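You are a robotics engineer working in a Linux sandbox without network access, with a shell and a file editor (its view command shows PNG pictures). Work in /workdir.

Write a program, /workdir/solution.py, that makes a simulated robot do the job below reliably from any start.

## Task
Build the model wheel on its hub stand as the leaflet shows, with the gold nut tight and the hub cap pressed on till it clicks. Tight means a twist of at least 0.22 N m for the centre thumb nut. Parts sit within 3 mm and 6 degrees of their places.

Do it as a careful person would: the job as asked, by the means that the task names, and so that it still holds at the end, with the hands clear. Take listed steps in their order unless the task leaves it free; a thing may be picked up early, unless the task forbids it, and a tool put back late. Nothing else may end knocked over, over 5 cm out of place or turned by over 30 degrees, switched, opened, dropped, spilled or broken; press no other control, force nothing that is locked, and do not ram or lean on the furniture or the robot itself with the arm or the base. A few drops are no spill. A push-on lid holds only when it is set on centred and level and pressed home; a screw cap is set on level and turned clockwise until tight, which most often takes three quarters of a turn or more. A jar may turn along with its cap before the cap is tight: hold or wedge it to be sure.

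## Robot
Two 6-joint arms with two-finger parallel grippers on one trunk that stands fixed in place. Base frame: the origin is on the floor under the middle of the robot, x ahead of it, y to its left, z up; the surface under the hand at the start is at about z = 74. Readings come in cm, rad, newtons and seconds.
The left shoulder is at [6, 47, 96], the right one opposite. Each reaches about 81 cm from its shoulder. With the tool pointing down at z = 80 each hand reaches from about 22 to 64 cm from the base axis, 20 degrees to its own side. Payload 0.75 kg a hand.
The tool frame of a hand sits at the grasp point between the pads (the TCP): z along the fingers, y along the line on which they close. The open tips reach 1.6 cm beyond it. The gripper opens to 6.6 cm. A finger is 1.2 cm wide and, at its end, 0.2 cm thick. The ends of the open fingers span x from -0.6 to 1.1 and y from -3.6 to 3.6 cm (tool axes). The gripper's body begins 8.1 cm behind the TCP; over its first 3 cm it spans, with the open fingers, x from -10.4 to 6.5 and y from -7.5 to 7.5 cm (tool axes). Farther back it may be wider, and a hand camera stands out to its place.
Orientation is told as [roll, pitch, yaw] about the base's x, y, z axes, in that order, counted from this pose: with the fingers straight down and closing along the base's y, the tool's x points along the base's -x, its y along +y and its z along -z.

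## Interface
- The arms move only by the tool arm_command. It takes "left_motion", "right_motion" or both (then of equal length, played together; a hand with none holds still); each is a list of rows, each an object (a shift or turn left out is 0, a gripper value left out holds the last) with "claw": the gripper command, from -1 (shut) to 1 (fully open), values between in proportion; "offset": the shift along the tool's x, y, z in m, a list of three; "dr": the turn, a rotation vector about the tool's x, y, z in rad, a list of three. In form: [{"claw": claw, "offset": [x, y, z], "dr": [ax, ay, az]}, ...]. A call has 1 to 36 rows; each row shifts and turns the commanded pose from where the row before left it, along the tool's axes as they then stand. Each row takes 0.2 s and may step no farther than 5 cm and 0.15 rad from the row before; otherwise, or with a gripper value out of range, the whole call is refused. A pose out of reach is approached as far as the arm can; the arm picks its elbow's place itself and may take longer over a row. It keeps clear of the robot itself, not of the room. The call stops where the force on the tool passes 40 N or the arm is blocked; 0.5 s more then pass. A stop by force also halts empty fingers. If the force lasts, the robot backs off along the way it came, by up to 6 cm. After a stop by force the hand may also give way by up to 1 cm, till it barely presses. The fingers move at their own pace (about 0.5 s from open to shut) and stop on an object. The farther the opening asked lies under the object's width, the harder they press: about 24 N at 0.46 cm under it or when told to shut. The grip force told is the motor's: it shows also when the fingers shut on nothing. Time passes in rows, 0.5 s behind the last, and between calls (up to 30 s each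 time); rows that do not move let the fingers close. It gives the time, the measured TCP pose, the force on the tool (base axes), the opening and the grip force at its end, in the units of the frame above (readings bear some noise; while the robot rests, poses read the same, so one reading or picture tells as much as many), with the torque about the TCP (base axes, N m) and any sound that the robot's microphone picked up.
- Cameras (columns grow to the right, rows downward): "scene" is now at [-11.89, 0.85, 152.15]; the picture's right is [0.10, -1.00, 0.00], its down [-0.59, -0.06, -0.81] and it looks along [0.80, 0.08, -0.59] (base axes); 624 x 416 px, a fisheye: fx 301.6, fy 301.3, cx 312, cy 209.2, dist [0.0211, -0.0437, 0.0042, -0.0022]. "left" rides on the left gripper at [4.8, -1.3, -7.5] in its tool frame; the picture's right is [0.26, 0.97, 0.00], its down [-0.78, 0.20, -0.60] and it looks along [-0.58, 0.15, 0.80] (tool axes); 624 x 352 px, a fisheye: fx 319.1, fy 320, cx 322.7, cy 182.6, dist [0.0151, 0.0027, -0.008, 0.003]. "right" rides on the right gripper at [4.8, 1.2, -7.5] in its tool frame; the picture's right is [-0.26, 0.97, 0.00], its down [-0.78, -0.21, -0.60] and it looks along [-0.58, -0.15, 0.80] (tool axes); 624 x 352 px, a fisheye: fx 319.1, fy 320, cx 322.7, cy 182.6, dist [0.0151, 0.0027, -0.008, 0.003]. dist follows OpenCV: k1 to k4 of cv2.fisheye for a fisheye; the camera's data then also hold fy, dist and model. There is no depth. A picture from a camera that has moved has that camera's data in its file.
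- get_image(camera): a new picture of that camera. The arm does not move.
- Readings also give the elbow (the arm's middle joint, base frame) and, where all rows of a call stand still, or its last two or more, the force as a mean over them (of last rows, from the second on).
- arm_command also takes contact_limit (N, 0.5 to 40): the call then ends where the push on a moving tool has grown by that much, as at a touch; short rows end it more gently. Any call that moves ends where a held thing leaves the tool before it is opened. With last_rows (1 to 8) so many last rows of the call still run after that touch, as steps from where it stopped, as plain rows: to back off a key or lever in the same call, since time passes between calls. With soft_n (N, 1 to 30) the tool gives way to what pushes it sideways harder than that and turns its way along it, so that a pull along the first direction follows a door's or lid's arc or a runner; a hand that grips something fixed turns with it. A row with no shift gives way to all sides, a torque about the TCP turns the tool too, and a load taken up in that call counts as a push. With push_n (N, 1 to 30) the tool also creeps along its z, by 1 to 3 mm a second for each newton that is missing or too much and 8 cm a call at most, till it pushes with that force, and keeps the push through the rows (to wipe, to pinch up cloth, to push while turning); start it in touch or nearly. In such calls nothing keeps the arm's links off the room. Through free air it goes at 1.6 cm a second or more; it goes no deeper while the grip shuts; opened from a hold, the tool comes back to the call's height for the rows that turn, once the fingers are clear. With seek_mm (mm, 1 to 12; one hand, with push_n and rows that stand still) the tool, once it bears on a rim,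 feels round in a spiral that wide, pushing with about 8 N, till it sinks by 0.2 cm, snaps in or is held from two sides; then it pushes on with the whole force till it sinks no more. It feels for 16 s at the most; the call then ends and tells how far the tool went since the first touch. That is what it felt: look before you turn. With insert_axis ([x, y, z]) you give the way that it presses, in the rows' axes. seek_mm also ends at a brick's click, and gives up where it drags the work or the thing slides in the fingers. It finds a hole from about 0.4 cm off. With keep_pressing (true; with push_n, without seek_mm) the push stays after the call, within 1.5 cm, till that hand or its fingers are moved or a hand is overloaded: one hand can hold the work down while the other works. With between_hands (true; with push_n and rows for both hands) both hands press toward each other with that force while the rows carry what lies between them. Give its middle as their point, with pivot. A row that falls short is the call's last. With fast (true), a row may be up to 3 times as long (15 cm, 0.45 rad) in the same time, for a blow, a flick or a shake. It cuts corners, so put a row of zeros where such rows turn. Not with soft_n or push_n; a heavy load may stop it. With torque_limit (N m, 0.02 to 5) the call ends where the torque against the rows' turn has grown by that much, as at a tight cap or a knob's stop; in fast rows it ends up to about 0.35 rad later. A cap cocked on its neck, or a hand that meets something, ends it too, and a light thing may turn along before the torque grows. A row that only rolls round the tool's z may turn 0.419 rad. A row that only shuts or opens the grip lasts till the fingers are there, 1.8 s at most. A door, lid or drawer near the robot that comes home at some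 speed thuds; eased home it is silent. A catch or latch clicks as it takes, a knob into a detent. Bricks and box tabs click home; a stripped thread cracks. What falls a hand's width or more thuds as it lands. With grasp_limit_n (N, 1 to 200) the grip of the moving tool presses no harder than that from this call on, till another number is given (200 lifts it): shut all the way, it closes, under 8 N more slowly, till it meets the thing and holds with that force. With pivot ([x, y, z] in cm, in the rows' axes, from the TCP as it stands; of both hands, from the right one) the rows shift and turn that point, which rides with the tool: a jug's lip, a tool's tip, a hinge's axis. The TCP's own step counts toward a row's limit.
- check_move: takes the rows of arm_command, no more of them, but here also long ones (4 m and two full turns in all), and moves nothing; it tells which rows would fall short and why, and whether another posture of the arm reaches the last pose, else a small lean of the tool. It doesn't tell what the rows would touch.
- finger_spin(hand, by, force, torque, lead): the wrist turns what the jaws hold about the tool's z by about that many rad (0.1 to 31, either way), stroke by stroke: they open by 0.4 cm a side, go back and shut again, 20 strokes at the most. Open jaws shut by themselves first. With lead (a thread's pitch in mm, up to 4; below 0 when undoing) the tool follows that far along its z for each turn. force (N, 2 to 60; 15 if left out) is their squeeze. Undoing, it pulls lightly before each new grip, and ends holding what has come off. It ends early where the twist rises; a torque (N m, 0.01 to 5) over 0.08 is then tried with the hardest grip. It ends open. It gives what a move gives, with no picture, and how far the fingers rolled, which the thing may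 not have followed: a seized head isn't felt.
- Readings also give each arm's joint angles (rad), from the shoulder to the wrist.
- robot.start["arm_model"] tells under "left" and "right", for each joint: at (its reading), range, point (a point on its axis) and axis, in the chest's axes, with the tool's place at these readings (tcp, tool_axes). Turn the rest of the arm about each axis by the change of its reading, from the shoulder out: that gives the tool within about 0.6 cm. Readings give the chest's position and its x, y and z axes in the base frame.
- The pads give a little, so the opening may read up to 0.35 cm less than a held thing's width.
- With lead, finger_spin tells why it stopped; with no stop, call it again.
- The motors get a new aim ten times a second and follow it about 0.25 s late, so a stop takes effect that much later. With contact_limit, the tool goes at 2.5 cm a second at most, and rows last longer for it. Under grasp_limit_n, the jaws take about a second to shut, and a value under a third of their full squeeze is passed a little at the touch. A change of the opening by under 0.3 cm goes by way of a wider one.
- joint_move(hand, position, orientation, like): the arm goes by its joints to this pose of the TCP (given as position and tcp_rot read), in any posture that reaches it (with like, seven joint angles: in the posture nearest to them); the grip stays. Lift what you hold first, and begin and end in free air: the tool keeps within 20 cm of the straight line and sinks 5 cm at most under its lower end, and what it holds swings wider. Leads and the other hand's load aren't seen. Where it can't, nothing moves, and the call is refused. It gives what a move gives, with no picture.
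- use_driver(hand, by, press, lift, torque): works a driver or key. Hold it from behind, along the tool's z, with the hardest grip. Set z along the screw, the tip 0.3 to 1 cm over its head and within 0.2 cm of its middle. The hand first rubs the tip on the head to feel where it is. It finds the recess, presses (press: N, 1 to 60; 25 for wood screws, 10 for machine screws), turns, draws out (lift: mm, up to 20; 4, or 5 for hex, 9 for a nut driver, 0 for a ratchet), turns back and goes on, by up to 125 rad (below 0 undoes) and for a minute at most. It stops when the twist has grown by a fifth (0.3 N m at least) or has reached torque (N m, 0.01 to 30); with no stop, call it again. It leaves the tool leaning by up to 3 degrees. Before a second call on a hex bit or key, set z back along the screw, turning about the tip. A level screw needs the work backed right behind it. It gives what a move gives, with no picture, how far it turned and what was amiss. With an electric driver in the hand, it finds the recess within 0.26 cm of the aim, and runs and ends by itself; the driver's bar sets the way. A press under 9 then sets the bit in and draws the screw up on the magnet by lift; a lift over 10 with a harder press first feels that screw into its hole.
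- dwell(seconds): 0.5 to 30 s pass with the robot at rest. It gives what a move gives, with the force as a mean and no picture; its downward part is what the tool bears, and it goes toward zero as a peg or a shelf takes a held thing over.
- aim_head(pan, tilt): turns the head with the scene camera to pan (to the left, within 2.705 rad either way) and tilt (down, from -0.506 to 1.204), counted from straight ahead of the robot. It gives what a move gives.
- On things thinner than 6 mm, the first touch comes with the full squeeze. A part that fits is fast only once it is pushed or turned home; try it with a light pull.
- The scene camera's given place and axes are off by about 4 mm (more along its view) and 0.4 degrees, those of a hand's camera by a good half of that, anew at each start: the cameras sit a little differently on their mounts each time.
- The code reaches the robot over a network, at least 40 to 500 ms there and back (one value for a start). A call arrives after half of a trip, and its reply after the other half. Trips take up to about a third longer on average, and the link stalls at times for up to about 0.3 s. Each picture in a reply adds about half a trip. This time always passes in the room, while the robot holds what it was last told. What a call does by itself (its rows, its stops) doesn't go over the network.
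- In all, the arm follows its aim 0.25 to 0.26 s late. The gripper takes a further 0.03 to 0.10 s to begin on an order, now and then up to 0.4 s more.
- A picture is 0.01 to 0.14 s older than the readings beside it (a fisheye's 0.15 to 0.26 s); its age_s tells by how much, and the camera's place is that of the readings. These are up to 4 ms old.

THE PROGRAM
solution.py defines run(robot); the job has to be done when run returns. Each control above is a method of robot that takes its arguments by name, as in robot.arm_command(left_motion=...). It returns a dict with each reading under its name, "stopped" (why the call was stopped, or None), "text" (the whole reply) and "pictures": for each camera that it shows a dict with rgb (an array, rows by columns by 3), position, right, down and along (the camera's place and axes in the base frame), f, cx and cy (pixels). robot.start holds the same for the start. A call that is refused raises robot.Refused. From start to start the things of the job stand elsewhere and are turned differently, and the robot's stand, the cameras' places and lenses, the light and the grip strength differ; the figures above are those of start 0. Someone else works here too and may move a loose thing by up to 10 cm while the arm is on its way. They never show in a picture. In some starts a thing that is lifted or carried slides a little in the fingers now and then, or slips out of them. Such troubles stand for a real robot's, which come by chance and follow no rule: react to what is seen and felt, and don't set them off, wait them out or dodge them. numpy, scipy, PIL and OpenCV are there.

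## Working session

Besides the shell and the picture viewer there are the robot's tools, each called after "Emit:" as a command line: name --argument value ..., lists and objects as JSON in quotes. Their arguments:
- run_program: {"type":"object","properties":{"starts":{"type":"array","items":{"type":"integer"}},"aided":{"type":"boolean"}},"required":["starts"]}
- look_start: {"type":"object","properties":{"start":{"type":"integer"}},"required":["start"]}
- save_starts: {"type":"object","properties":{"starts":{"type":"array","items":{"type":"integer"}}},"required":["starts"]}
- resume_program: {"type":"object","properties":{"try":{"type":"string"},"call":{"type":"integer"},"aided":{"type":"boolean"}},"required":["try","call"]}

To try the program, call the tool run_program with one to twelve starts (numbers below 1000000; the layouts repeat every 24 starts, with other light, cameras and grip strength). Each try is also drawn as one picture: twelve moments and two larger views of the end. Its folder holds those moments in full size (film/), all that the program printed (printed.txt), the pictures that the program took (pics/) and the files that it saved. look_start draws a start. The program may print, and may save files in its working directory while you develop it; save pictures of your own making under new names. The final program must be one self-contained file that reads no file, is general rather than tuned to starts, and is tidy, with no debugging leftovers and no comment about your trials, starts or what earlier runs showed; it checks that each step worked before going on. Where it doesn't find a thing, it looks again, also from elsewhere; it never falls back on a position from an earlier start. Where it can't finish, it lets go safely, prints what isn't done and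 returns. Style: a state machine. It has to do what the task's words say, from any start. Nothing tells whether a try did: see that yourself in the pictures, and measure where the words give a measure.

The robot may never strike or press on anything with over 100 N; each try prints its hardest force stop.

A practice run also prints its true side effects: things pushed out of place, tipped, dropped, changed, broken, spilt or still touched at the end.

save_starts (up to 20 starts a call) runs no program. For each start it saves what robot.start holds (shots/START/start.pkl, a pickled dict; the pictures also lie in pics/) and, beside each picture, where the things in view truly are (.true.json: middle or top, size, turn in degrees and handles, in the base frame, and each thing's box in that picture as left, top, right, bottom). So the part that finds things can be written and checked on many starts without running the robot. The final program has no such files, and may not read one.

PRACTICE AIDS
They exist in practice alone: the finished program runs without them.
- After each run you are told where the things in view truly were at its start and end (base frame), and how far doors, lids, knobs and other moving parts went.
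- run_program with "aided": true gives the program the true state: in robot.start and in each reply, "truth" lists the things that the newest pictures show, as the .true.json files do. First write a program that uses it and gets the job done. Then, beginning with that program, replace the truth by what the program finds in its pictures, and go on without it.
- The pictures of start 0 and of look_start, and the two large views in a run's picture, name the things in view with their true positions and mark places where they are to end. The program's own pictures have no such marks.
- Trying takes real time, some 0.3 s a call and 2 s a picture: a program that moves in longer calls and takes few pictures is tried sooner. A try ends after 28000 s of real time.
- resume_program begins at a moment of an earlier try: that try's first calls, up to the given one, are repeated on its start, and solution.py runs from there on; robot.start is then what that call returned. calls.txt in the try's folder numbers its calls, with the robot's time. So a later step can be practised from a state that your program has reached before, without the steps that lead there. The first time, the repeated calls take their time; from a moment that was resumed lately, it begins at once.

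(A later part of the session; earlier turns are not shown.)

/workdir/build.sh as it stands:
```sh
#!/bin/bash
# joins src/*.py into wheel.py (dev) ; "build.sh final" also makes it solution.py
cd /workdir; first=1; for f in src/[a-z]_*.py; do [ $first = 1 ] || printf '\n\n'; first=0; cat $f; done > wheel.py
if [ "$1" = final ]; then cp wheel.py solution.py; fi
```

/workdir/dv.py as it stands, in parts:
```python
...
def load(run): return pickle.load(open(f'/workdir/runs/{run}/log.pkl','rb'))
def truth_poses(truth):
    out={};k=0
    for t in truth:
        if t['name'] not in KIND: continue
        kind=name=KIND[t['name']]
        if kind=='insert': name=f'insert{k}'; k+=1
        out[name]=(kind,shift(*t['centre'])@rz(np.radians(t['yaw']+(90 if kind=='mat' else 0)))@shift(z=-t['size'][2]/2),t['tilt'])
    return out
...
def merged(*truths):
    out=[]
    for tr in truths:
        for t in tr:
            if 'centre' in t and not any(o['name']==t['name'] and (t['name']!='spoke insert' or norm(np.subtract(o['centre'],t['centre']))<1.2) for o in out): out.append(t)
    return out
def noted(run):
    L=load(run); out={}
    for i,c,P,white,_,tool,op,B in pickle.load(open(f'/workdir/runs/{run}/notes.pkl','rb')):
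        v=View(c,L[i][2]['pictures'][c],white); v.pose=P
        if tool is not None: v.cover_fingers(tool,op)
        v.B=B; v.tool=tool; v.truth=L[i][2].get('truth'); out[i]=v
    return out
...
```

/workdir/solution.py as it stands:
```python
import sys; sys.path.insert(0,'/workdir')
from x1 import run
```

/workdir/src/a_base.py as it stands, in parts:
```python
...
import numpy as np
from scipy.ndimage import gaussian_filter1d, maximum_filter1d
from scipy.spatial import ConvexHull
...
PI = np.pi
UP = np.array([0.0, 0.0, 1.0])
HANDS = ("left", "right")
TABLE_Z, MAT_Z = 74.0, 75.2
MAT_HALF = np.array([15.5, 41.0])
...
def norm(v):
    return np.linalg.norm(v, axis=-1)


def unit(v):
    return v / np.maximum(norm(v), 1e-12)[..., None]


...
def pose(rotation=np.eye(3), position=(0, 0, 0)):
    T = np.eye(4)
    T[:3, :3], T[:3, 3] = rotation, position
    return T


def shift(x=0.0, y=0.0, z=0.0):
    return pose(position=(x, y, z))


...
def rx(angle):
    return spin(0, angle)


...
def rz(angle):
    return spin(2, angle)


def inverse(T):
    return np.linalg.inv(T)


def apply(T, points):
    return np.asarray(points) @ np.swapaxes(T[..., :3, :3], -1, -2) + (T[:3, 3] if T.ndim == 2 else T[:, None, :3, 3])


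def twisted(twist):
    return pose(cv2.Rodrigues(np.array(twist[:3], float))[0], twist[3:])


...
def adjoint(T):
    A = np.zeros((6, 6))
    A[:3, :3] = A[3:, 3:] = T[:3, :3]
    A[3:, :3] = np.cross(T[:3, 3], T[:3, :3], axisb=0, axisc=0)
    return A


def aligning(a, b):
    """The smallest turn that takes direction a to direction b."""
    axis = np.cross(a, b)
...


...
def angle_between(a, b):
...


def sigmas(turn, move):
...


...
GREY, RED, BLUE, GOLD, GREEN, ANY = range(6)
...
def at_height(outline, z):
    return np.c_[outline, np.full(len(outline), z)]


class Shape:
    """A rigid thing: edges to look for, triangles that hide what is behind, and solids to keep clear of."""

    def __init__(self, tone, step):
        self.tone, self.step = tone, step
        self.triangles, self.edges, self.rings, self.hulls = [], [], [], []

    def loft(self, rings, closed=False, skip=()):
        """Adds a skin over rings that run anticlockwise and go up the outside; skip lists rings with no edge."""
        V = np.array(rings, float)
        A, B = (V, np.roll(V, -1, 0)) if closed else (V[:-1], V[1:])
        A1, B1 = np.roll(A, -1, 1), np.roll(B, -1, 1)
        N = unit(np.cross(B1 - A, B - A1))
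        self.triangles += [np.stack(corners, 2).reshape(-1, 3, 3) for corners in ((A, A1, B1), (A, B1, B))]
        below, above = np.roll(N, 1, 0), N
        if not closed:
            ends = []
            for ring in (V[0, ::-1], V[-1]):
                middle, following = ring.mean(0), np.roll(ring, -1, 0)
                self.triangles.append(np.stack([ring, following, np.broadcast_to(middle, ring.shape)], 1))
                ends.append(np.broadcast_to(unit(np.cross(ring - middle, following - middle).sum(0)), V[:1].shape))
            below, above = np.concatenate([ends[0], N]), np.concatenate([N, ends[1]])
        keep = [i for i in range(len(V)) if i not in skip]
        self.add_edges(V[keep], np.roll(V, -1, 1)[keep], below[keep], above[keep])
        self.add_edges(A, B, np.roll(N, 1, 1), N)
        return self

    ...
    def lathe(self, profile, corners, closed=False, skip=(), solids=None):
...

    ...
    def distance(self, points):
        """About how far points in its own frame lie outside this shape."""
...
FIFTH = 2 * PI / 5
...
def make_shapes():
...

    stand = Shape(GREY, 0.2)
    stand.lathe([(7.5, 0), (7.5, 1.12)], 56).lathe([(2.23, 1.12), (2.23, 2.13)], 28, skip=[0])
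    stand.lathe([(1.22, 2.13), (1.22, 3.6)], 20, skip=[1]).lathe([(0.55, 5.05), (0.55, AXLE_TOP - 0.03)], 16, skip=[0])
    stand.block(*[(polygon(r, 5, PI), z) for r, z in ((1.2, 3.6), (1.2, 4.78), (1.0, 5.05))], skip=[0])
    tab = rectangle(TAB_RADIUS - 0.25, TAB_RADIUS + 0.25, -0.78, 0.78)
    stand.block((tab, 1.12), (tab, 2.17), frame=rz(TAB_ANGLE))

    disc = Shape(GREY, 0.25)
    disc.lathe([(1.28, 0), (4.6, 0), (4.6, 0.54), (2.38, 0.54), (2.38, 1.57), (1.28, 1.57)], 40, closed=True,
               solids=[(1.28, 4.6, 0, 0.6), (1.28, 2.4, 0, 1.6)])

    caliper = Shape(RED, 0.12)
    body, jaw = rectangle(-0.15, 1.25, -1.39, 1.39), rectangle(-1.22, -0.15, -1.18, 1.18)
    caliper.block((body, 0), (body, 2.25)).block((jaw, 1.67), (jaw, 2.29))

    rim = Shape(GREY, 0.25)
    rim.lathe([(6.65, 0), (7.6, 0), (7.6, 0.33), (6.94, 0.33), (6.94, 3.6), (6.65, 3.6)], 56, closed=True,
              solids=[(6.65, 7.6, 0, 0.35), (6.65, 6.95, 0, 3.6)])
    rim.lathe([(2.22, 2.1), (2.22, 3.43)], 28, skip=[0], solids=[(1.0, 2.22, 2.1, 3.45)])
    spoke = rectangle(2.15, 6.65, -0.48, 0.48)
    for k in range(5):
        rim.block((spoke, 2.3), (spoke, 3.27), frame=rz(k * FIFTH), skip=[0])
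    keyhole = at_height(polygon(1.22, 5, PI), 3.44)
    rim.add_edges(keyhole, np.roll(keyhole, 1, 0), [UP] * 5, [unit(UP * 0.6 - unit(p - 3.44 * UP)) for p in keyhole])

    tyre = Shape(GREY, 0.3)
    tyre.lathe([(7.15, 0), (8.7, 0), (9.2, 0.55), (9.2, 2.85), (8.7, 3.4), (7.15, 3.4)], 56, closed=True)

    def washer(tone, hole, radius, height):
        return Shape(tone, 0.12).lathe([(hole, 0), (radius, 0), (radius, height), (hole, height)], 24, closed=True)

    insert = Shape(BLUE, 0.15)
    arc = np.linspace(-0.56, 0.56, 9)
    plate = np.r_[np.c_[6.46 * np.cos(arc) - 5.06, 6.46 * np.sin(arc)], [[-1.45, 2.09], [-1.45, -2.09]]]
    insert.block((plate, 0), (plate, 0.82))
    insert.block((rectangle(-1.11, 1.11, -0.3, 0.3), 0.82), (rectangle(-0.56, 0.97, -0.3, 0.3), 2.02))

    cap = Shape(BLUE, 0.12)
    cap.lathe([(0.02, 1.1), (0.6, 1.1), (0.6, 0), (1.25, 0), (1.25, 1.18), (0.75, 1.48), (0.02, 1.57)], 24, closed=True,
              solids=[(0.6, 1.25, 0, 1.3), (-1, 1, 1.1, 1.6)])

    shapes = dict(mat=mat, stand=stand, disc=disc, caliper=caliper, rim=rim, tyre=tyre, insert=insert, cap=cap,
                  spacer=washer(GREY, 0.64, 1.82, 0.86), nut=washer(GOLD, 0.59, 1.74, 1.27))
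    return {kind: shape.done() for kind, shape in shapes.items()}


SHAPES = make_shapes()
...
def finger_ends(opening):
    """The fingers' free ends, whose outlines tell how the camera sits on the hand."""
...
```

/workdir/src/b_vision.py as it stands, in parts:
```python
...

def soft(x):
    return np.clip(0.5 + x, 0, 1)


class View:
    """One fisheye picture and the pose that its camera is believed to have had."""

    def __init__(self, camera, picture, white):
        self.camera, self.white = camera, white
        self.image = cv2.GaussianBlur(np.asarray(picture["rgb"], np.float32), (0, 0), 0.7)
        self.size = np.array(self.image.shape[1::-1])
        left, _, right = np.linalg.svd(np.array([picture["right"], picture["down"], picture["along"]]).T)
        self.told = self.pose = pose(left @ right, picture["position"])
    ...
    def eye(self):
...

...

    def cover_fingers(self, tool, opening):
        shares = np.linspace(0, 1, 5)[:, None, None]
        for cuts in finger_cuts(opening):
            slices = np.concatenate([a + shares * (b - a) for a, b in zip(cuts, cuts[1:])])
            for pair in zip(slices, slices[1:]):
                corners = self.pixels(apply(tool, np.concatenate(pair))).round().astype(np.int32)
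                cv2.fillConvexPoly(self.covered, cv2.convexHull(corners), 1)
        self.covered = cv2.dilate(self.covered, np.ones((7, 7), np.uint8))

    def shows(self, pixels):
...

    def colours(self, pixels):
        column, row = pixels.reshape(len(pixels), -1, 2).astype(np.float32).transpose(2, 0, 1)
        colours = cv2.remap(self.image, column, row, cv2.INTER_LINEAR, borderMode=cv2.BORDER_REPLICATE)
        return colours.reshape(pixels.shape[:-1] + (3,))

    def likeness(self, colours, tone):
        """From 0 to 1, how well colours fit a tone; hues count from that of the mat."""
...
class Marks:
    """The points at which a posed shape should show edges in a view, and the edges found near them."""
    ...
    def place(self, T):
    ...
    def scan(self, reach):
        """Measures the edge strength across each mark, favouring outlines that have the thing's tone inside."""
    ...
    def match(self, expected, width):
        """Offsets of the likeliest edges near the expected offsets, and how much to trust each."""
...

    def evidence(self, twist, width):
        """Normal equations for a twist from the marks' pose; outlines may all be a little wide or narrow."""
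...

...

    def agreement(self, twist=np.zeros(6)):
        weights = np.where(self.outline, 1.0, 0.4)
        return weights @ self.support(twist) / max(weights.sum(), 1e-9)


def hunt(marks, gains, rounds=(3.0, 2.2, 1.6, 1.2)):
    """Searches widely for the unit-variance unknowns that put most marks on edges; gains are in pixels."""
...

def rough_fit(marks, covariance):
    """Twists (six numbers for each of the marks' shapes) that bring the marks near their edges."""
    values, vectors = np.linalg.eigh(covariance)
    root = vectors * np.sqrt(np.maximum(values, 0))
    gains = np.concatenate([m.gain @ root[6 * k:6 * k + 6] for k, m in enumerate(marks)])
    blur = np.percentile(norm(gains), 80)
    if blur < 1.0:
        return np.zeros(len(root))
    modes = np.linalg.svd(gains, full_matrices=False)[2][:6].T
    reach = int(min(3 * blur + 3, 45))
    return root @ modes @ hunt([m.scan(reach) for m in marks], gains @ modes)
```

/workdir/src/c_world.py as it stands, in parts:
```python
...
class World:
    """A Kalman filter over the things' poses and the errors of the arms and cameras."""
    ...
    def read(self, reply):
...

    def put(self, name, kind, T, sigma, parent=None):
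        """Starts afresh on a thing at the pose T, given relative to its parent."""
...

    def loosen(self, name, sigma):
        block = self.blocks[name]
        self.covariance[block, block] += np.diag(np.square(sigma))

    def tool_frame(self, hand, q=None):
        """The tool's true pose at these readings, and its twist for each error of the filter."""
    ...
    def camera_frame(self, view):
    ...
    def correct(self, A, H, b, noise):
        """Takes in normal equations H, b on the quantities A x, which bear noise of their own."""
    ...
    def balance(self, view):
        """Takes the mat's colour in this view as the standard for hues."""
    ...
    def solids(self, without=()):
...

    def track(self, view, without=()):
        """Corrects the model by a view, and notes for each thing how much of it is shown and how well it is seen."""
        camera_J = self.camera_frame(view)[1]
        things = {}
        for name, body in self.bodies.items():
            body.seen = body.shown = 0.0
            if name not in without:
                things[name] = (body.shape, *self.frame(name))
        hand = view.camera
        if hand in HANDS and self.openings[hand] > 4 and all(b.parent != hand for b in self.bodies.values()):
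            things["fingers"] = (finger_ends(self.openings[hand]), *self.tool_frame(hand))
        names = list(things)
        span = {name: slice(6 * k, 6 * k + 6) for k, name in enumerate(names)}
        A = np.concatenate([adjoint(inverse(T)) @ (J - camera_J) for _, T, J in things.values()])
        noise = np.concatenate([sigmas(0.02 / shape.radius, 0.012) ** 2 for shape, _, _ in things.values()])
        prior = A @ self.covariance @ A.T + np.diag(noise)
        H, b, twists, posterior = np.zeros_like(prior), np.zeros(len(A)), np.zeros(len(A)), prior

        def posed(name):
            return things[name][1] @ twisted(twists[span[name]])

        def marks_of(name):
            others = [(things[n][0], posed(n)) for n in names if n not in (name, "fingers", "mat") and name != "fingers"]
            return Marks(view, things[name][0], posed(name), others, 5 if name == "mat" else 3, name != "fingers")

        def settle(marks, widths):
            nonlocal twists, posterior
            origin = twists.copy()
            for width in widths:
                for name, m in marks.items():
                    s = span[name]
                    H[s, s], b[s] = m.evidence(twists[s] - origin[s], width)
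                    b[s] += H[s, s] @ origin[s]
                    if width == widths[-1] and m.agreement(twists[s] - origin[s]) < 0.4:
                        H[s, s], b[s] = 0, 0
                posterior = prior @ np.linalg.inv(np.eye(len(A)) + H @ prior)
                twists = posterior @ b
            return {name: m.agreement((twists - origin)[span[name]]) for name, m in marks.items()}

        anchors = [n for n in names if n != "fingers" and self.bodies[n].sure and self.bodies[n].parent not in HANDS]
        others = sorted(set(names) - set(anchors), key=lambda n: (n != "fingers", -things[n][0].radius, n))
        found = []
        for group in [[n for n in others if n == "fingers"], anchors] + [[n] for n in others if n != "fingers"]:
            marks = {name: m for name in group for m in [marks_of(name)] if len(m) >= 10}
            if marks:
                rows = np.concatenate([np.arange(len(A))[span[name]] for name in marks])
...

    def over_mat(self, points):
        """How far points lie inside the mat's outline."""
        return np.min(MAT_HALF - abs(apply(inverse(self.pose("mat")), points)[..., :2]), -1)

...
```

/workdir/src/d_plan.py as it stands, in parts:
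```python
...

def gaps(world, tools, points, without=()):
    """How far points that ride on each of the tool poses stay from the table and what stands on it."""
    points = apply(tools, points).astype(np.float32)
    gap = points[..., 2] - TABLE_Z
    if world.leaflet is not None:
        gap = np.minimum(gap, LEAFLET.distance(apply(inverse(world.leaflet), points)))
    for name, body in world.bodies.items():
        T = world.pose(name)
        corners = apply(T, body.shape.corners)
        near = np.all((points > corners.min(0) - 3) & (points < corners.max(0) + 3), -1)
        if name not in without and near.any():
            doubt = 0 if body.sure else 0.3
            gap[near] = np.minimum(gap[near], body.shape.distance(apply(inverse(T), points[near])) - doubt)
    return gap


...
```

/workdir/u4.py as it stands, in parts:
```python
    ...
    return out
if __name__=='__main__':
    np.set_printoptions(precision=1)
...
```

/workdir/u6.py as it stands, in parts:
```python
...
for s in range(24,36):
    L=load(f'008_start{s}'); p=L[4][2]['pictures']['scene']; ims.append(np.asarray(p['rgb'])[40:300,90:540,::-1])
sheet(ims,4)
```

View /workdir/v/a.png

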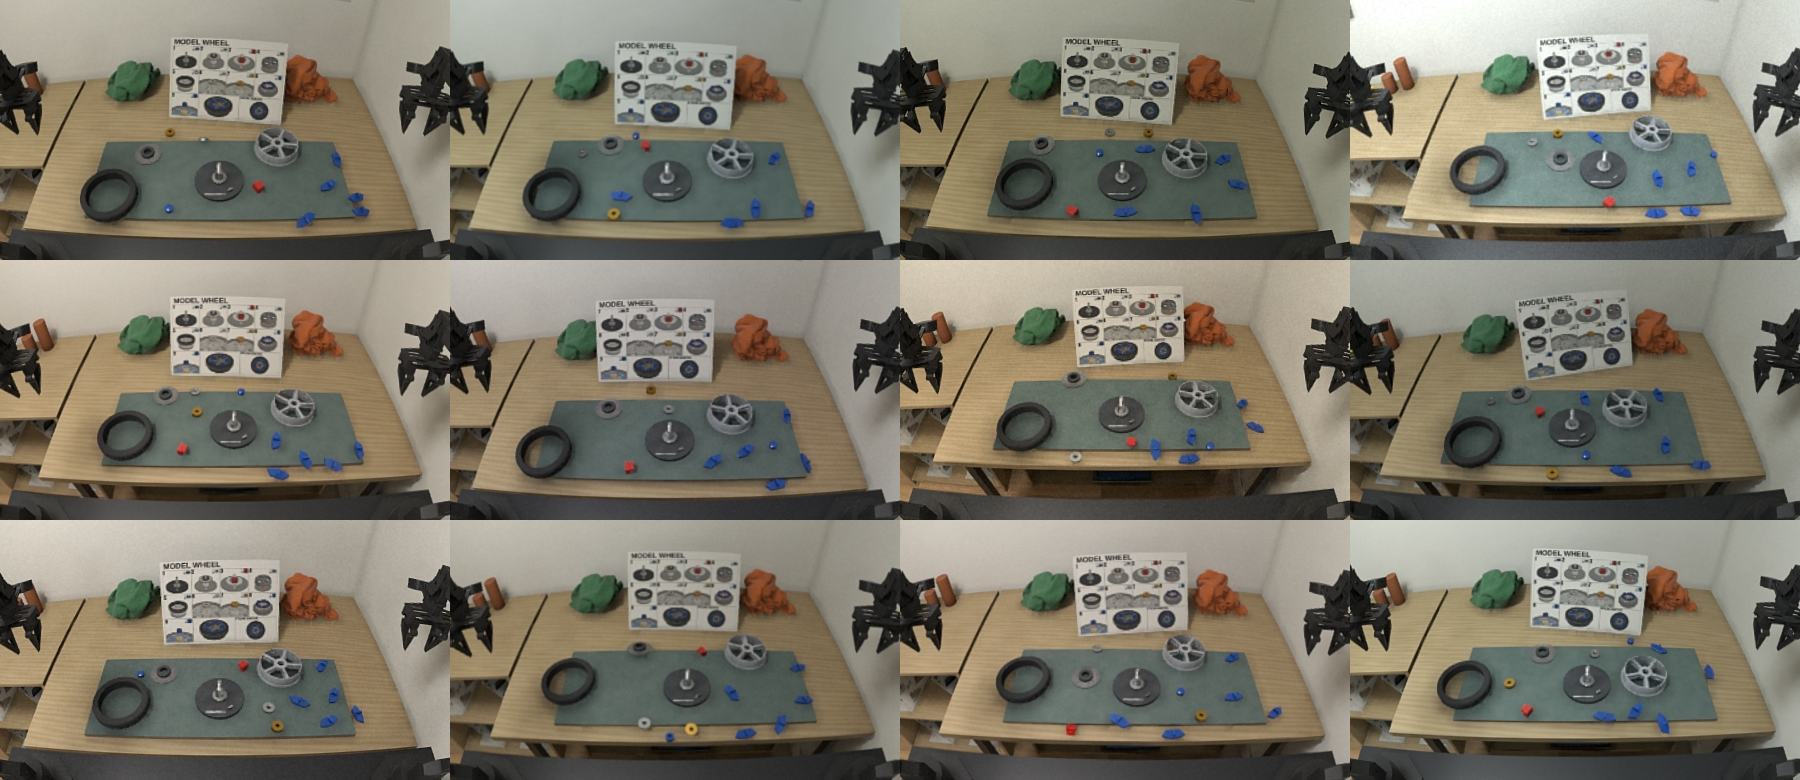

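```bash
cd /workdir && python - <<'E'
import re
p='src/a_base.py'; s=open(p).read()
s=s.replace('''    def __init__(self, tone, step):
        self.tone, self.step = tone, step
        self.triangles, self.edges, self.rings, self.hulls = [], [], [], []
''','''    def __init__(self, tone, step, period=2 * PI):
        self.tone, self.step = tone, step
        self.period = period  # the turn about z after which it looks the same; 0 if it is round
        self.triangles, self.edges, self.rings, self.hulls, self.lumps = [], [], [], [], []
''')
s=s.replace('''        N = unit(np.cross(B1 - A, B - A1))
''','''        N = unit(np.cross(B1 - A, B - A1))
        self.lumps.append(V.reshape(-1, 3))
''')
s=s.replace("disc = Shape(GREY, 0.25)","disc = Shape(GREY, 0.25, 0)").replace("rim = Shape(GREY, 0.25)","rim = Shape(GREY, 0.25, FIFTH)").replace("tyre = Shape(GREY, 0.3)","tyre = Shape(GREY, 0.3, 0)").replace("cap = Shape(BLUE, 0.12)","cap = Shape(BLUE, 0.12, 0)")
s=s.replace('''    def washer(tone, hole, radius, height):
        return Shape(tone, 0.12).lathe([(hole, 0), (radius, 0), (radius, height), (hole, height)], 24, closed=True)
''','''    spacer = Shape(GREY, 0.12, 0)
    spacer.lathe([(0.69, 0), (1.82, 0), (1.82, 0.86), (0.69, 0.86)], 24, closed=True)

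    nut = Shape(GOLD, 0.12, PI / 6)
    nut.lathe([(0.59, 0), (1.73, 0), (1.73, 1.27), (0.59, 1.27)], 12, closed=True)
''')
s=s.replace('''insert=insert, cap=cap,
                  spacer=washer(GREY, 0.64, 1.82, 0.86), nut=washer(GOLD, 0.59, 1.74, 1.27))''','''spacer=spacer, nut=nut,
                  insert=insert, cap=cap)''')
open(p,'w').write(s)

p='src/b_vision.py'; s=open(p).read()
i=s.index('def rough_fit')
s=s[:i]+'''class Fit:
    """Twists for several sightings of shapes, drawn from their joint prior toward the edges in the pictures."""

    def __init__(self, poses, prior):
        self.poses, self.prior, self.posterior = poses, prior, prior
        self.H, self.b, self.twists = np.zeros_like(prior), np.zeros(len(prior)), np.zeros((len(poses), 6))

    def posed(self, k):
        return self.poses[k] @ twisted(self.twists[k])

    def capture(self, marks):
        """Searches as widely as the doubt asks for. Marks are given by the number of their sighting."""
        rows = np.concatenate([np.arange(6 * k, 6 * k + 6) for k in marks])
        values, vectors = np.linalg.eigh(self.posterior[np.ix_(rows, rows)])
        root = vectors * np.sqrt(np.maximum(values, 0))
        gains = np.concatenate([m.gain @ root[6 * i:6 * i + 6] for i, m in enumerate(marks.values())])
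        blur = np.percentile(norm(gains), 80)
        if blur > 1.0:
            modes = np.linalg.svd(gains, full_matrices=False)[2][:6].T
            scans = [m.scan(int(min(3 * blur + 3, 45))) for m in marks.values()]
            self.twists[list(marks)] += (root @ modes @ hunt(scans, gains @ modes)).reshape(-1, 6)
        self.settle({k: m.place(self.posed(k)).scan(5) for k, m in marks.items()}, (2.5, 2.0, 1.5, 1.4))

    def settle(self, marks, widths):
        """Draws the marks onto edges ever more tightly, drops sightings that don't agree, and tells how all agree."""
        origin = self.twists.copy()
        for width in widths:
            for k, m in marks.items():
                s, moved = slice(6 * k, 6 * k + 6), self.twists[k] - origin[k]
                self.H[s, s], self.b[s] = 0, 0
                if len(m) >= FEWEST_MARKS and (width != widths[-1] or m.agreement(moved) > 0.4):
                    self.H[s, s], self.b[s] = m.evidence(moved, width)
                    self.b[s] += self.H[s, s] @ origin[k]
            self.posterior = self.prior @ np.linalg.inv(np.eye(len(self.b)) + self.H @ self.prior)
            self.twists = (self.posterior @ self.b).reshape(-1, 6)
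        return {k: m.agreement(self.twists[k] - origin[k]) for k, m in marks.items() if len(m) >= FEWEST_MARKS}

    def finish(self, marks):
        return self.settle({k: m.scan(3) if len(m) else m for k, m in marks.items()}, (1.5, 1.2, 1.1))
'''
s=s.replace('''def soft(x):''','''FEWEST_MARKS = 10


def soft(x):''')
s=s.replace('''    def agreement(self, twist''','''    def contrast(self):
        """From -1 to 1, how much more the thing's tone shows inside its outline than outside."""
        column = len(self.steps) // 2
        return np.sum((self.inside - self.outside)[self.outline, column]) / max(self.outline.sum(), 1)

    def agreement(self, twist''')
s=s.replace('''    def cover_fingers(self''','''    def meets(self, pixels, z):
        """Where the rays of pixels meet a level plane."""
        rays = self.rays(pixels)
        return self.eye + rays * ((z - self.eye[2]) / np.minimum(rays[..., 2], -1e-3))[..., None]

    def silhouette(self, shape, T):
        mask = np.zeros_like(self.covered)
        for corners in (16 * self.pixels(apply(T, shape.triangles.reshape(-1, 3)))).astype(np.int32).reshape(-1, 3, 2):
            cv2.fillConvexPoly(mask, corners, 1, shift=4)
        return mask

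    def cover_fingers(self''')
s=s.replace('''    def colours(self, pixels):
        column, row = pixels.reshape(len(pixels), -1, 2).astype(np.float32).transpose(2, 0, 1)
        colours = cv2.remap(self.image, column, row, cv2.INTER_LINEAR, borderMode=cv2.BORDER_REPLICATE)
        return colours.reshape(pixels.shape[:-1] + (3,))
''','''    def colours(self, pixels):
        return sample(self.image, pixels)
''')
s=s.replace('''class View:''','''def sample(image, pixels):
    column, row = pixels.reshape(len(pixels), -1, 2).astype(np.float32).transpose(2, 0, 1)
    values = cv2.remap(image, column, row, cv2.INTER_LINEAR, borderMode=cv2.BORDER_REPLICATE)
    return values.reshape(pixels.shape[:-1] + image.shape[2:])


class View:''')
open(p,'w').write(s)

p='src/c_world.py'; s=open(p).read()
i=s.index('    def track(self'); j=s.index('    def over_mat')
s=s[:i]+'''    def track(self, view, without=()):
        """Corrects the model by a view, and notes for each thing how much of it is shown and how well it is seen."""
        for body in self.bodies.values():
            body.seen = body.shown = 0.0
        names = sorted(set(self.bodies) - set(without), key=lambda name: (-self.bodies[name].shape.radius, name))
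        bodies, frames = [self.bodies[name] for name in names], [self.frame(name) for name in names]
        shapes, hand = [body.shape for body in bodies], view.camera
        anchors = [k for k, body in enumerate(bodies) if body.sure and body.parent not in HANDS]
        groups = [anchors] + [[k] for k in range(len(names)) if k not in anchors]
        if hand in HANDS and self.openings[hand] > 4 and not self.held(hand):
            groups.insert(0, [len(names)])
            shapes.append(finger_ends(self.openings[hand]))
            frames.append(self.tool_frame(hand))
        camera_J = self.camera_frame(view)[1]
        A = np.concatenate([adjoint(inverse(T)) @ (J - camera_J) for T, J in frames])
        noise = np.concatenate([sigmas(0.02 / shape.radius, 0.012) ** 2 for shape in shapes])
        fit = Fit([T for T, _ in frames], A @ self.covariance @ A.T + np.diag(noise))

        def marks_of(k):
            if k == len(names):
                return Marks(view, shapes[k], fit.posed(k), masked=False)
            others = [(shapes[i], fit.posed(i)) for i, name in enumerate(names) if i != k and name != "mat"]
            return Marks(view, shapes[k], fit.posed(k), others, 5 if names[k] == "mat" else 3)

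        found = []
        for group in groups:
            marks = {k: m for k in group for m in [marks_of(k)] if len(m) >= FEWEST_MARKS}
            if marks:
                fit.capture(marks)
                found += marks
        marks = {k: marks_of(k) for k in found}
        for k, agreement in fit.finish(marks).items():
            if k < len(names):
                bodies[k].seen, bodies[k].shown = agreement, len(marks[k]) / marks[k].total
        self.correct(A, fit.H, fit.b, noise)
        view.pose = self.camera_frame(view)[0]

'''+s[j:]
s=s.replace('''    def loosen(self, name, sigma):
        block = self.blocks[name]
        self.covariance[block, block] += np.diag(np.square(sigma))
''','''    def loosen(self, name, sigma, frame=np.eye(4)):
        """Adds doubt along the axes of a frame that is given relative to the thing."""
        block, spread = self.blocks[name], adjoint(frame) * sigma
        self.covariance[block, block] += spread @ spread.T

    def held(self, hand):
        return next((name for name, body in self.bodies.items() if body.parent == hand), None)
''')
open(p,'w').write(s)
E
cat > src/f_find.py <<'E'
# -------------------------------------------------------------------------------------------- finding

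CELL = 0.25
CHART = np.stack(np.meshgrid(np.arange(10, 100, CELL), np.arange(-70, 70, CELL), indexing="ij"), -1)
# The circles (radius, height) by which the large parts are found; the others are found by their tone.
CIRCLES = dict(stand=((7.5, 1.12), (2.23, 2.13)), tyre=((7.15, 3.4), (9.0, 3.0)),
               rim=((6.8, 3.6), (2.22, 3.43), (7.6, 0.33)), disc=((4.6, 0.54), (2.38, 1.57), (1.28, 1.57)))
SMALL = {RED: ["caliper"], GOLD: ["nut"], BLUE: ["insert", "cap"], GREY: ["spacer"]}
TUMBLES = np.array([pose(R) for R in Rotation.random(2500, random_state=0).as_matrix()])

Sighting = namedtuple("Sighting", "score kind pose flat")


def chart(view, z):
    """The view's colours on a level plane, and which of them it really shows."""
    pixels = view.pixels(np.dstack([CHART, np.full(CHART.shape[:2], z)]))
    return view.colours(pixels), view.shows(pixels)


def correlate(field, reach, kernel):
    steps = CELL * np.arange(-int(reach / CELL), int(reach / CELL) + 1)
    weights = kernel(*np.meshgrid(steps, steps, indexing="ij"))
    return cv2.filter2D(field.astype(np.float32), -1, weights.astype(np.float32), borderType=cv2.BORDER_CONSTANT)


def find_patch(field, reach, inside, outside, allowed=True):
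    """The place and turn at which the field is highest over the inside of a pattern as against its outside."""
    best = -np.inf, None
    for yaw in np.radians(np.arange(-18, 19, 3)):
        def kernel(x, y):
            masks = [mask(x * np.cos(yaw) + y * np.sin(yaw), y * np.cos(yaw) - x * np.sin(yaw)) for mask in (inside, outside)]
            return masks[0] / masks[0].sum() - masks[1] / masks[1].sum()

        scores = np.where(allowed, correlate(field, reach, kernel), -np.inf)
        if scores.max() > best[0]:
            best = scores.max(), shift(*CHART.reshape(-1, 2)[scores.argmax()], TABLE_Z) @ rz(yaw)
    return best


def find_mat(view):
    def depth(x, y):
        return np.minimum(MAT_HALF[0] - abs(x), MAT_HALF[1] - abs(y))

    colours, shown = chart(view, MAT_Z)
    ahead = colours[shown & (depth(CHART[..., 0] - 48, CHART[..., 1]) > 0)]
    if len(ahead) < 1000:
        return None
    view.white = np.median(ahead[ahead[:, 1] >= np.median(ahead[:, 1] / (ahead[:, 0] + 1)) * ahead[:, 0]], 0)
    score, T = find_patch(view.likeness(colours, GREEN) * shown, 48, lambda x, y: abs(depth(x, y) - 2) < 2,
                          lambda x, y: abs(depth(x, y) + 2) < 2)
    return T if score > 0.35 else None


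def find_leaflet(world, view):
    """The middle of the line where the pale leaflet meets the table behind the mat."""
    colours, shown = chart(view, TABLE_Z)
    paleness = np.log((colours[..., 2] + 6) / (colours[..., 0] + 6))
    behind = apply(inverse(world.pose("mat")), np.dstack([CHART, np.zeros(shown.shape)]))[..., 0] - MAT_HALF[0]
    score, T = find_patch(paleness, 23, lambda x, y: (abs(x - 1.5) < 1.5) & (abs(y) < 21),
                          lambda x, y: (abs(x + 1.5) < 1.5) & (abs(y) < 21), shown & (abs(behind - 13) < 8))
    return T if score > 0.1 else None


def on_table(world, points):
    """Whether parts can lie at these points: near the mat, behind the table's front edge, before the leaflet."""
    fits = (world.over_mat(points) > -15) & (apply(inverse(world.pose("mat")), points)[..., 0] > -MAT_HALF[0] - 6.5)
    if world.leaflet is not None:
        fits &= apply(inverse(world.leaflet), points)[..., 0] < -0.5
    return fits


def landings(world, view, shape, T, without):
    """The poses on the ray through a posed shape's middle at which it rests on something."""
    middle = apply(T, shape.middle)
    ray = (middle - view.eye) / (middle - view.eye)[2]
    rises = np.arange(0, 10, 0.2) + TABLE_Z - 0.4 - apply(T, shape.corners)[:, 2].min()
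    poses = np.array([shift(*ray * rise) @ T for rise in rises])
    gap = gaps(world, poses, shape.probes, without, doubt=-0.3).min(1)
    touches = np.nonzero((gap[:-1] < -0.1) & (gap[1:] >= -0.1))[0]
    return [shift(*ray * -np.clip(gap[i + 1], -0.1, 0.2)) @ poses[i + 1] for i in touches[:2]]


def spot_large(world, view, kind):
    """Likely places of a large round part, the best first."""
    total = 0
    for radius, z in CIRCLES[kind]:
        colours, shown = chart(view, MAT_Z + z)
        dx, dy = [cv2.GaussianBlur(d, (0, 0), 0.8) for d in np.gradient(np.log(colours + 20), axis=(0, 1))]
        weight = shown / (np.sum(dx * dx + dy * dy, 2) + 0.05 ** 2)
        for field, wave in ((np.sum(dx * dx - dy * dy, 2), np.cos), (np.sum(2 * dx * dy, 2), np.sin)):
            def kernel(x, y):
                ring = np.exp(-0.5 * ((np.hypot(x, y) - radius) / 0.25) ** 2)
                return ring / ring.sum() * wave(2 * np.arctan2(y, x))

            total = total + correlate(field * weight, radius + 1, kernel) / len(CIRCLES[kind])
    peaks = (total >= maximum_filter(total, 13)) & (total > 0.12)
    points, scores = at_height(CHART[peaks], MAT_Z), total[peaks]
    free = on_table(world, points)
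    for name, body in world.bodies.items():
        if body.kind in CIRCLES:
            free &= norm((points - world.pose(name)[:3, 3])[:, :2]) > 0.7 * body.shape.radius
    found = []
    for i in np.argsort(-scores * free)[:min(4, free.sum())]:
        found.append(fit_large(world, [view], kind, shift(*points[i]), 0.5, []))
    return sorted(found, key=lambda sighting: -sighting.score)


def tone_field(world, view, tone, explained):
    """How well each pixel fits a tone, apart from the fingers and the things named."""
    mask = view.covered.copy()
    for name in explained:
        if world.bodies[name].shape.tone == tone or world.bodies[name].kind in CIRCLES:
            mask |= view.silhouette(world.bodies[name].shape, world.pose(name))
    return (view.likeness(view.image, tone) * (1 - cv2.dilate(mask, np.ones((3, 3), np.uint8)))).astype(np.float32)


def match_outlines(view, field, shape, point, turns, reach):
    """For each turn of the shape, how well its outline can cover a blob near the point, and its pose there."""
    frame, cell, half = shift(*point) @ aligning(UP, unit(view.eye - point)), shape.radius / 10, 13
    steps = cell * np.arange(-half - int(reach / cell), half + int(reach / cell) + 1)
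    plane = apply(frame, np.stack(np.meshgrid(steps, steps, [0.0]), -1)[:, :, 0])
    windows = np.lib.stride_tricks.sliding_window_view(sample(field, view.pixels(plane)), (2 * half + 1,) * 2)
    windows, centres = windows.reshape(-1, (2 * half + 1) ** 2), plane[half:-half, half:-half].reshape(-1, 3)
    masks = np.zeros((len(turns), 2 * half + 1, 2 * half + 1), np.uint8)
    for lump in shape.lumps:
        flat = apply(turns, lump - shape.middle) @ frame[:3, :2]
        for mask, corners in zip(masks, (16 * (0.96 * flat / cell + half)).astype(np.int32)):
            cv2.fillConvexPoly(mask, cv2.convexHull(corners), 1, shift=4)
    borders = (maximum_filter(masks, (1, 7, 7)) - masks).reshape(len(turns), -1).astype(np.float32)
    masks = masks.reshape(len(turns), -1).astype(np.float32)
    scores = masks @ windows.T / (masks.sum(1, keepdims=True) + borders @ windows.T)
    poses = turns @ shift(*-shape.middle)
    poses[:, :3, 3] += centres[scores.argmax(1)]
    return scores.max(1), poses


def upright_turns(shape):
    return rz(np.arange(0, max(shape.period, 0.1), PI / 18))


def spot_small(world, view, tone):
    """Likely places of the small parts of one tone that the model doesn't have yet, the best first."""
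    field = tone_field(world, view, tone, set(world.bodies) - {"mat"})
    pixels = np.stack(np.meshgrid(*[np.arange(n) for n in view.size]), -1)
    field *= on_table(world, view.meets(pixels, MAT_Z))
    scale = view.focal[0] / (view.eye[2] - MAT_Z)
    found = []
    for _ in range(14):
        smooth = cv2.GaussianBlur(field, (0, 0), 0.45 * scale)
        pixel = pixels.reshape(-1, 2)[smooth.argmax()]
        if smooth.max() < 0.25:
            break
        options = []
        for kind in SMALL[tone]:
            point = view.meets(pixel, MAT_Z + 0.5)
            scores, poses = match_outlines(view, field, SHAPES[kind], point, upright_turns(SHAPES[kind]), SHAPES[kind].radius)
            for T in landings(world, view, SHAPES[kind], poses[scores.argmax()], [])[:1]:
                options.append(Sighting(scores.max(), kind, T, False))
        if options:
            found.append(max(options, key=lambda sighting: sighting.score))
            field *= 1 - cv2.dilate(view.silhouette(SHAPES[found[-1].kind], found[-1].pose), np.ones((3, 3), np.uint8))
        cv2.circle(field, pixel.tolist(), int(0.6 * scale) + 1, 0, -1)
    return sorted([s for s in found if s.score > 0.25], key=lambda sighting: -sighting.score)


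def refine(world, views, kind, T, sigma, without, flat=False):
    """Fits a part to the edges in all the views, each of which may be a little off."""
    shape, count, others = SHAPES[kind], len(views), world.solids(["mat", *without])
    about_middle = adjoint(shift(*shape.middle)) * sigma
    slop = np.kron(np.diag([1.0] * count + [0.0]), np.diag(sigmas(0.01, 0.12) ** 2))
    fit = Fit([T] * (count + 1), np.kron(np.ones((count + 1, count + 1)), about_middle @ about_middle.T) + slop)

    def marks():
        return {k: m for k, view in enumerate(views) for m in [Marks(view, shape, fit.posed(k), others)] if len(m) >= FEWEST_MARKS}

    for step in (fit.capture, fit.finish):
        found = marks()
        if found:
            step(found)
    scores = [m.scan(3).agreement() if kind in CIRCLES else 0.7 * m.scan(3).agreement() + 0.3 * m.contrast()
              for m in marks().values()]
    return Sighting(np.mean(scores) if scores else 0.0, kind, fit.posed(count), flat)


def fit_large(world, views, kind, T, doubt, without):
    """Fits a large part about a rough place: first its circles, then its turn, then its lean."""
    shape, others = SHAPES[kind], world.solids(["mat", *without])
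    T = shift(*T[:2, 3], MAT_Z if world.over_mat(T[:3, 3]) > -shape.radius / 2 else TABLE_Z)
    level = sigmas([0.003, 0.003, 0.0], [doubt, doubt, 0.02])
    best = refine(world, views, kind, T, level, without, True)
    if shape.period:
        def turn_score(turned):
            marks = [Marks(view, shape, turned, others) for view in views]
            return sum(np.sum((m.scan(5).match(np.zeros(len(m)), 3.0)[1] - 0.3)[abs(m.gain[:, 2]) > 0.15 * norm(m.gain[:, 3:])])
                       for m in marks if len(m))

        turns = sorted(best.pose @ rz(np.arange(0, shape.period, PI / 45)), key=turn_score)[-3:]
        options = [refine(world, views, kind, T, sigmas([0.003, 0.003, 0.04], [0.15, 0.15, 0.02]), without, True) for T in turns]
        best = max(options, key=lambda sighting: turn_score(sighting.pose))
    if kind != "stand":
        leaning = refine(world, views, kind, best.pose, sigmas([0.6 / shape.radius] * 2 + [0.02], [doubt, doubt, 0.5]), without)
        if leaning.score > best.score + 0.06:
            best = leaning
    return best


def fit_small(world, views, kinds, point, reach, without):
    """Tries small parts of one tone near a point, lying flat and, if that fits poorly, tumbled in every way."""
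    view = views[-1]
    explained = [name for name, body in world.bodies.items() if body.sure and name not in ("mat", *without)]
    field = tone_field(world, view, SHAPES[kinds[0]].tone, explained)
    found = [Sighting(0.0, kinds[0], shift(*point), False)]

    def attempt(kind, turns, count, sigma, flat):
        shape = SHAPES[kind]
        scores, poses = match_outlines(view, field, shape, point, turns, reach)
        for _ in range(count):
            i = scores.argmax()
            if scores[i] < 0.2:
                break
            for T in landings(world, view, shape, poses[i], without):
                found.append(refine(world, views, kind, T, sigma, without, flat))
            alike = angle_between(poses[:, :3, 2], poses[i, :3, 2]) < 0.35
            if shape.period > PI:
                alike &= angle_between(poses[:, :3, 0], poses[i, :3, 0]) < 0.45
            scores[alike] = 0

    def best():
        return max(found, key=lambda sighting: sighting.score + 0.04 * sighting.flat)

    for kind in kinds:
        attempt(kind, upright_turns(SHAPES[kind]), 4, sigmas([0.003, 0.003, 0.15], [0.3, 0.3, 0.02]), True)
    if "cap" in kinds:
        attempt("cap", rx(np.array([PI])), 1, sigmas(0.1, 0.3), False)
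    kind, middle = best().kind, apply(best().pose, SHAPES[best().kind].middle)
    if best().score < GOOD_MATCH or abs(world.over_mat(middle)) < SHAPES[kind].radius:
        for kind in kinds if best().score < FAIR_MATCH else [kind]:
            irregular = SHAPES[kind].period > PI
            turns = TUMBLES if irregular else TUMBLES[:250]
            if kind in ("spacer", "nut"):
                turns = turns[turns[:, 2, 2] > 0]
            attempt(kind, turns, 10 if irregular else 6, sigmas(0.15, 0.3), False)
    return best()


GOOD_MATCH, FAIR_MATCH = 0.6, 0.42
E
python - <<'E'
p='/workdir/src/a_base.py'; s=open(p).read()
s=s.replace("gaussian_filter1d, maximum_filter1d","gaussian_filter1d, maximum_filter, maximum_filter1d")
open(p,'w').write(s)
p='/workdir/src/d_plan.py'; s=open(p).read()
s=s.replace('''def gaps(world, tools, points, without=()):
    """How far points that ride on each of the tool poses stay from the table and what stands on it."""''','''def gaps(world, tools, points, without=(), doubt=0.3):
    """How far points that ride on each of the tool poses stay from things; doubt is taken off for unsure ones."""''')
s=s.replace('''            doubt = 0 if body.sure else 0.3
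            gap[near] = np.minimum(gap[near], body.shape.distance(apply(inverse(T), points[near])) - doubt)''','''            gap[near] = np.minimum(gap[near], body.shape.distance(apply(inverse(T), points[near])) - doubt * (not body.sure))''')
open(p,'w').write(s)
E
./build.sh; cat > u7.py <<'E'
from dv import *
def survey(L,verbose=True):
    w=World(L[0][2]); r=L[4][2]; v=w.view('scene',r['pictures']['scene']); t0=time.process_time()
    T=find_mat(v); w.whites['scene']=v.white
    w.put('mat','mat',T,sigmas([1e-3,1e-3,.03],[.8,.8,.02])).sure=True; w.track(v); w.balance(v)
    w.leaflet=find_leaflet(w,v); out=[]
    for kind in CIRCLES:
        c=spot_large(w,v,kind); out.append((kind,c)); w.put(kind,kind,c[0].pose,sigmas([.003,.003,.03],[.3,.3,.02]))
    for tone,kinds in SMALL.items():
        c=spot_small(w,v,tone)
        for kind in kinds:
            cc=[s for s in c if s.kind==kind]; out.append((kind,cc))
            for k,s in enumerate(cc[:5 if kind=='insert' else 1]): w.put(kind+(str(k) if kind=='insert' else ''),kind,s.pose,sigmas(.1,.4))
    return w,v,out,time.process_time()-t0
if __name__=='__main__':
  ims=[]
  for s in range(24,36):
    L=load(f'008_start{s}'); w,v,out,dt=survey(L)
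    tr=merged(L[4][2]['truth'],L[0][2]['truth']); TP=truth_poses(tr); lf=[t for t in tr if 'leaf' in t['name'] or 'instr' in t['name']]
    line='%d %.1fs mat %s leaf %s %.0f|'%(s,dt,(w.pose('mat')-TP['mat'][1])[:2,3],w.leaflet[:2,3],np.degrees(np.arctan2(w.leaflet[1,0],w.leaflet[0,0])))
    for kind,c in out:
        n=5 if kind=='insert' else 1
        line+=' '+kind[:3]
        for x in c[:n+1]:
            d=min([norm((apply(x.pose,SHAPES[kind].middle)-apply(T,SHAPES[k].middle))[:2]) for k,T,_ in TP.values() if k==kind]+[99])
            line+=' %d/%s'%(100*x.score,'%.1f'%d if d<2 else 'X')
        if len(c)<n: line+=' MISS'
    print(line)
E
python u7.py
```

```text
24 3.1s mat [0.51 0.52] leaf [71.25  0.5 ] -6| sta 89/0.8 25/X tyr 87/0.7 44/X rim 85/0.9 25/X dis 73/1.0 8/X cal 82/0.8 nut 66/0.8 ins 83/0.9 82/0.9 75/0.8 67/1.4 MISS cap 81/0.9 66/X spa 33/0.8 28/X
25 2.8s mat [-0.11  1.12] leaf [67.  0.] -3| sta 77/0.9 55/X tyr 83/1.1 16/X rim 78/0.9 21/X dis 80/1.2 9/X cal 78/1.2 nut 70/1.0 ins 84/1.1 83/1.0 82/0.7 81/0.8 MISS cap 69/X 36/X spa 78/1.3 38/X
26 2.8s mat [ 0.23 -0.33] leaf [70.5  3. ] -6| sta 84/0.4 63/X tyr 84/0.5 43/X rim 83/0.4 21/X dis 84/0.6 9/X cal 83/0.3 nut 67/0.4 ins 84/0.6 84/0.4 83/0.3 83/0.5 80/0.5 cap 77/0.6 spa 48/0.9
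27 2.7s mat [-0.01 -0.08] leaf [ 74.5 -10. ] 9| sta 83/0.1 40/X tyr 83/0.1 41/X rim 77/0.1 24/X dis 62/0.1 6/X cal 82/0.2 nut 47/0.1 ins 85/0.4 81/0.4 80/0.5 70/0.2 70/0.4 cap 71/0.2 spa 78/0.3 30/X
28 2.8s mat [0.16 1.24] leaf [73.5  -1.25] 0| sta 83/1.2 30/X tyr 86/1.2 43/X rim 74/1.3 28/X dis 73/1.4 68/X cal 80/1.1 nut 52/1.4 ins 83/1.3 83/1.3 77/1.3 76/1.4 71/1.1 cap 65/1.3 spa 69/1.3 28/X
29 2.8s mat [0.13 0.44] leaf [69.5   6.75] 0| sta 82/0.4 59/X tyr 85/0.5 17/X rim 81/0.4 49/X dis 77/0.7 15/X cal 80/0.2 nut 62/0.5 ins 84/0.3 82/0.1 77/0.5 72/0.6 MISS cap 78/0.3 62/X spa 81/0.6 25/X
30 2.7s mat [ 0.31 -0.02] leaf [79.5 -3.5] 3| sta 87/0.4 31/X tyr 87/0.4 87/0.2 rim 79/0.5 42/X dis 73/0.5 13/X cal 82/0.5 nut 41/0.9 ins 87/0.8 82/0.4 69/0.4 MISS cap 74/0.6 69/X spa 74/0.7 31/X
31 2.8s mat [ 0.11 -0.37] leaf [75.   -3.25] 12| sta 81/0.4 50/X tyr 82/0.4 18/X rim 79/0.5 23/X dis 71/0.4 9/X cal 79/0.5 nut 71/0.4 ins 84/0.6 82/0.4 78/0.7 74/0.5 72/0.1 cap 80/0.3 spa 77/0.6 26/X
32 2.8s mat [0.72 0.33] leaf [68.5  0.5] 3| sta 87/0.8 58/X tyr 83/0.8 48/X rim 89/0.9 26/X dis 68/1.0 12/X cal 81/1.1 nut 64/0.9 ins 85/0.9 85/1.0 84/1.1 81/0.7 67/0.9 cap 74/1.1 spa 84/1.0 34/X
33 2.8s mat [ 0.23 -0.05] leaf [76.5  -3.75] 0| sta 84/0.3 31/X tyr 85/0.2 20/X rim 81/0.4 29/X dis 57/0.7 10/X cal 75/0.4 nut 67/0.3 ins 85/0.7 82/0.4 76/0.3 71/0.9 MISS cap 68/X 61/0.5 spa 79/0.6 34/X
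34 2.7s mat [0.22 0.33] leaf [74.5 -4. ] 6| sta 82/0.4 52/X tyr 88/0.7 18/X rim 85/0.3 26/X dis 58/0.6 8/X cal 80/0.5 nut 60/0.4 ins 81/0.3 80/0.3 80/0.5 67/0.3 MISS cap 77/0.4 68/X spa 68/0.8 30/X
35 2.8s mat [ 0.72 -0.1 ] leaf [74.75 -5.  ] -6| sta 80/0.9 24/X tyr 87/1.0 18/X rim 76/0.9 25/X dis 67/1.1 42/X cal 81/1.0 nut 56/1.1 ins 84/0.8 83/0.9 81/1.1 74/1.1 68/1.4 cap 45/1.3 spa 72/1.5 34/X
```

```bash
cd /workdir && python - <<'E'
p='src/f_find.py'; s=open(p).read()
s=s.replace("shape.radius / 10, 13","shape.radius / 9, 14").replace("(1, 7, 7)","(1, 11, 11)")
s=s.replace('''            point = view.meets(pixel, MAT_Z + 0.5)
            scores, poses = match_outlines(view, field, SHAPES[kind], point, upright_turns(SHAPES[kind]), SHAPES[kind].radius)
            for T in landings(world, view, SHAPES[kind], poses[scores.argmax()], [])[:1]:
                options.append(Sighting(scores.max(), kind, T, False))
''','''            shape = SHAPES[kind]
            level, leaning = upright_turns(shape), TUMBLES[TUMBLES[:, 2, 2] > 0.7][:360 if shape.period > PI else 30]
            scores, poses = match_outlines(view, field, shape, view.meets(pixel, MAT_Z + 0.5), np.r_[level, leaning], shape.radius)
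            scores[len(level):] -= 0.07
            options += [Sighting(scores.max(), kind, T, False) for T in landings(world, view, shape, poses[scores.argmax()], [])[:1]]
''')
open(p,'w').write(s)
E
./build.sh; python u7.py | sed 's/mat.*cal/cal/'
```

```text
24 2.9s cal 83/0.8 nut 64/0.9 ins 82/0.9 80/1.0 76/1.0 68/1.2 66/0.8 cap 81/0.9 spa 45/0.8 34/X
25 2.8s cal 78/1.2 nut 70/1.0 ins 82/1.1 82/0.7 81/0.9 78/1.4 67/1.9 cap 35/1.0 spa 78/1.3 35/X
26 2.9s cal 81/0.4 nut 67/0.4 ins 84/0.6 84/0.4 83/0.3 83/0.3 82/0.5 cap 77/0.6 spa 54/0.5 27/X
27 2.8s cal 81/0.2 nut 49/0.8 ins 81/0.5 80/0.3 75/0.4 73/0.5 72/0.5 cap 69/0.3 spa 78/0.4 43/X
28 2.9s cal 81/1.1 nut 55/1.2 ins 84/1.3 84/1.2 76/1.6 75/1.3 72/1.5 cap 65/1.3 spa 65/1.3 40/X
29 3.0s cal 78/0.3 nut 63/0.5 ins 83/0.4 81/0.6 75/0.5 71/0.6 67/0.6 cap 78/0.3 spa 76/0.5 29/X
30 2.8s cal 82/0.4 nut 56/0.2 ins 83/0.8 83/0.5 69/0.3 65/1.4 MISS cap 74/0.6 67/X spa 69/0.6 47/X
31 2.8s cal 78/0.5 nut 71/0.3 ins 84/0.7 80/0.4 77/0.3 74/0.1 73/0.2 cap 79/0.3 spa 74/0.6 33/X
32 2.8s cal 81/1.1 nut 65/0.4 ins 85/1.1 83/0.9 81/0.7 81/0.7 70/0.6 cap 73/1.1 spa 84/1.0 33/X
33 2.8s cal 73/0.4 nut 68/0.3 ins 84/0.7 80/0.4 77/0.3 73/0.9 72/0.3 cap 61/0.5 spa 77/0.6 47/X
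34 2.8s cal 79/0.5 nut 63/0.8 ins 81/0.3 79/0.4 79/0.6 69/0.6 65/1.1 cap 76/0.4 spa 64/0.7 35/X
35 2.8s cal 81/0.9 nut 59/0.5 ins 84/1.0 83/0.9 82/1.1 72/0.9 68/0.6 cap 48/0.6 spa 64/1.4 37/X
```

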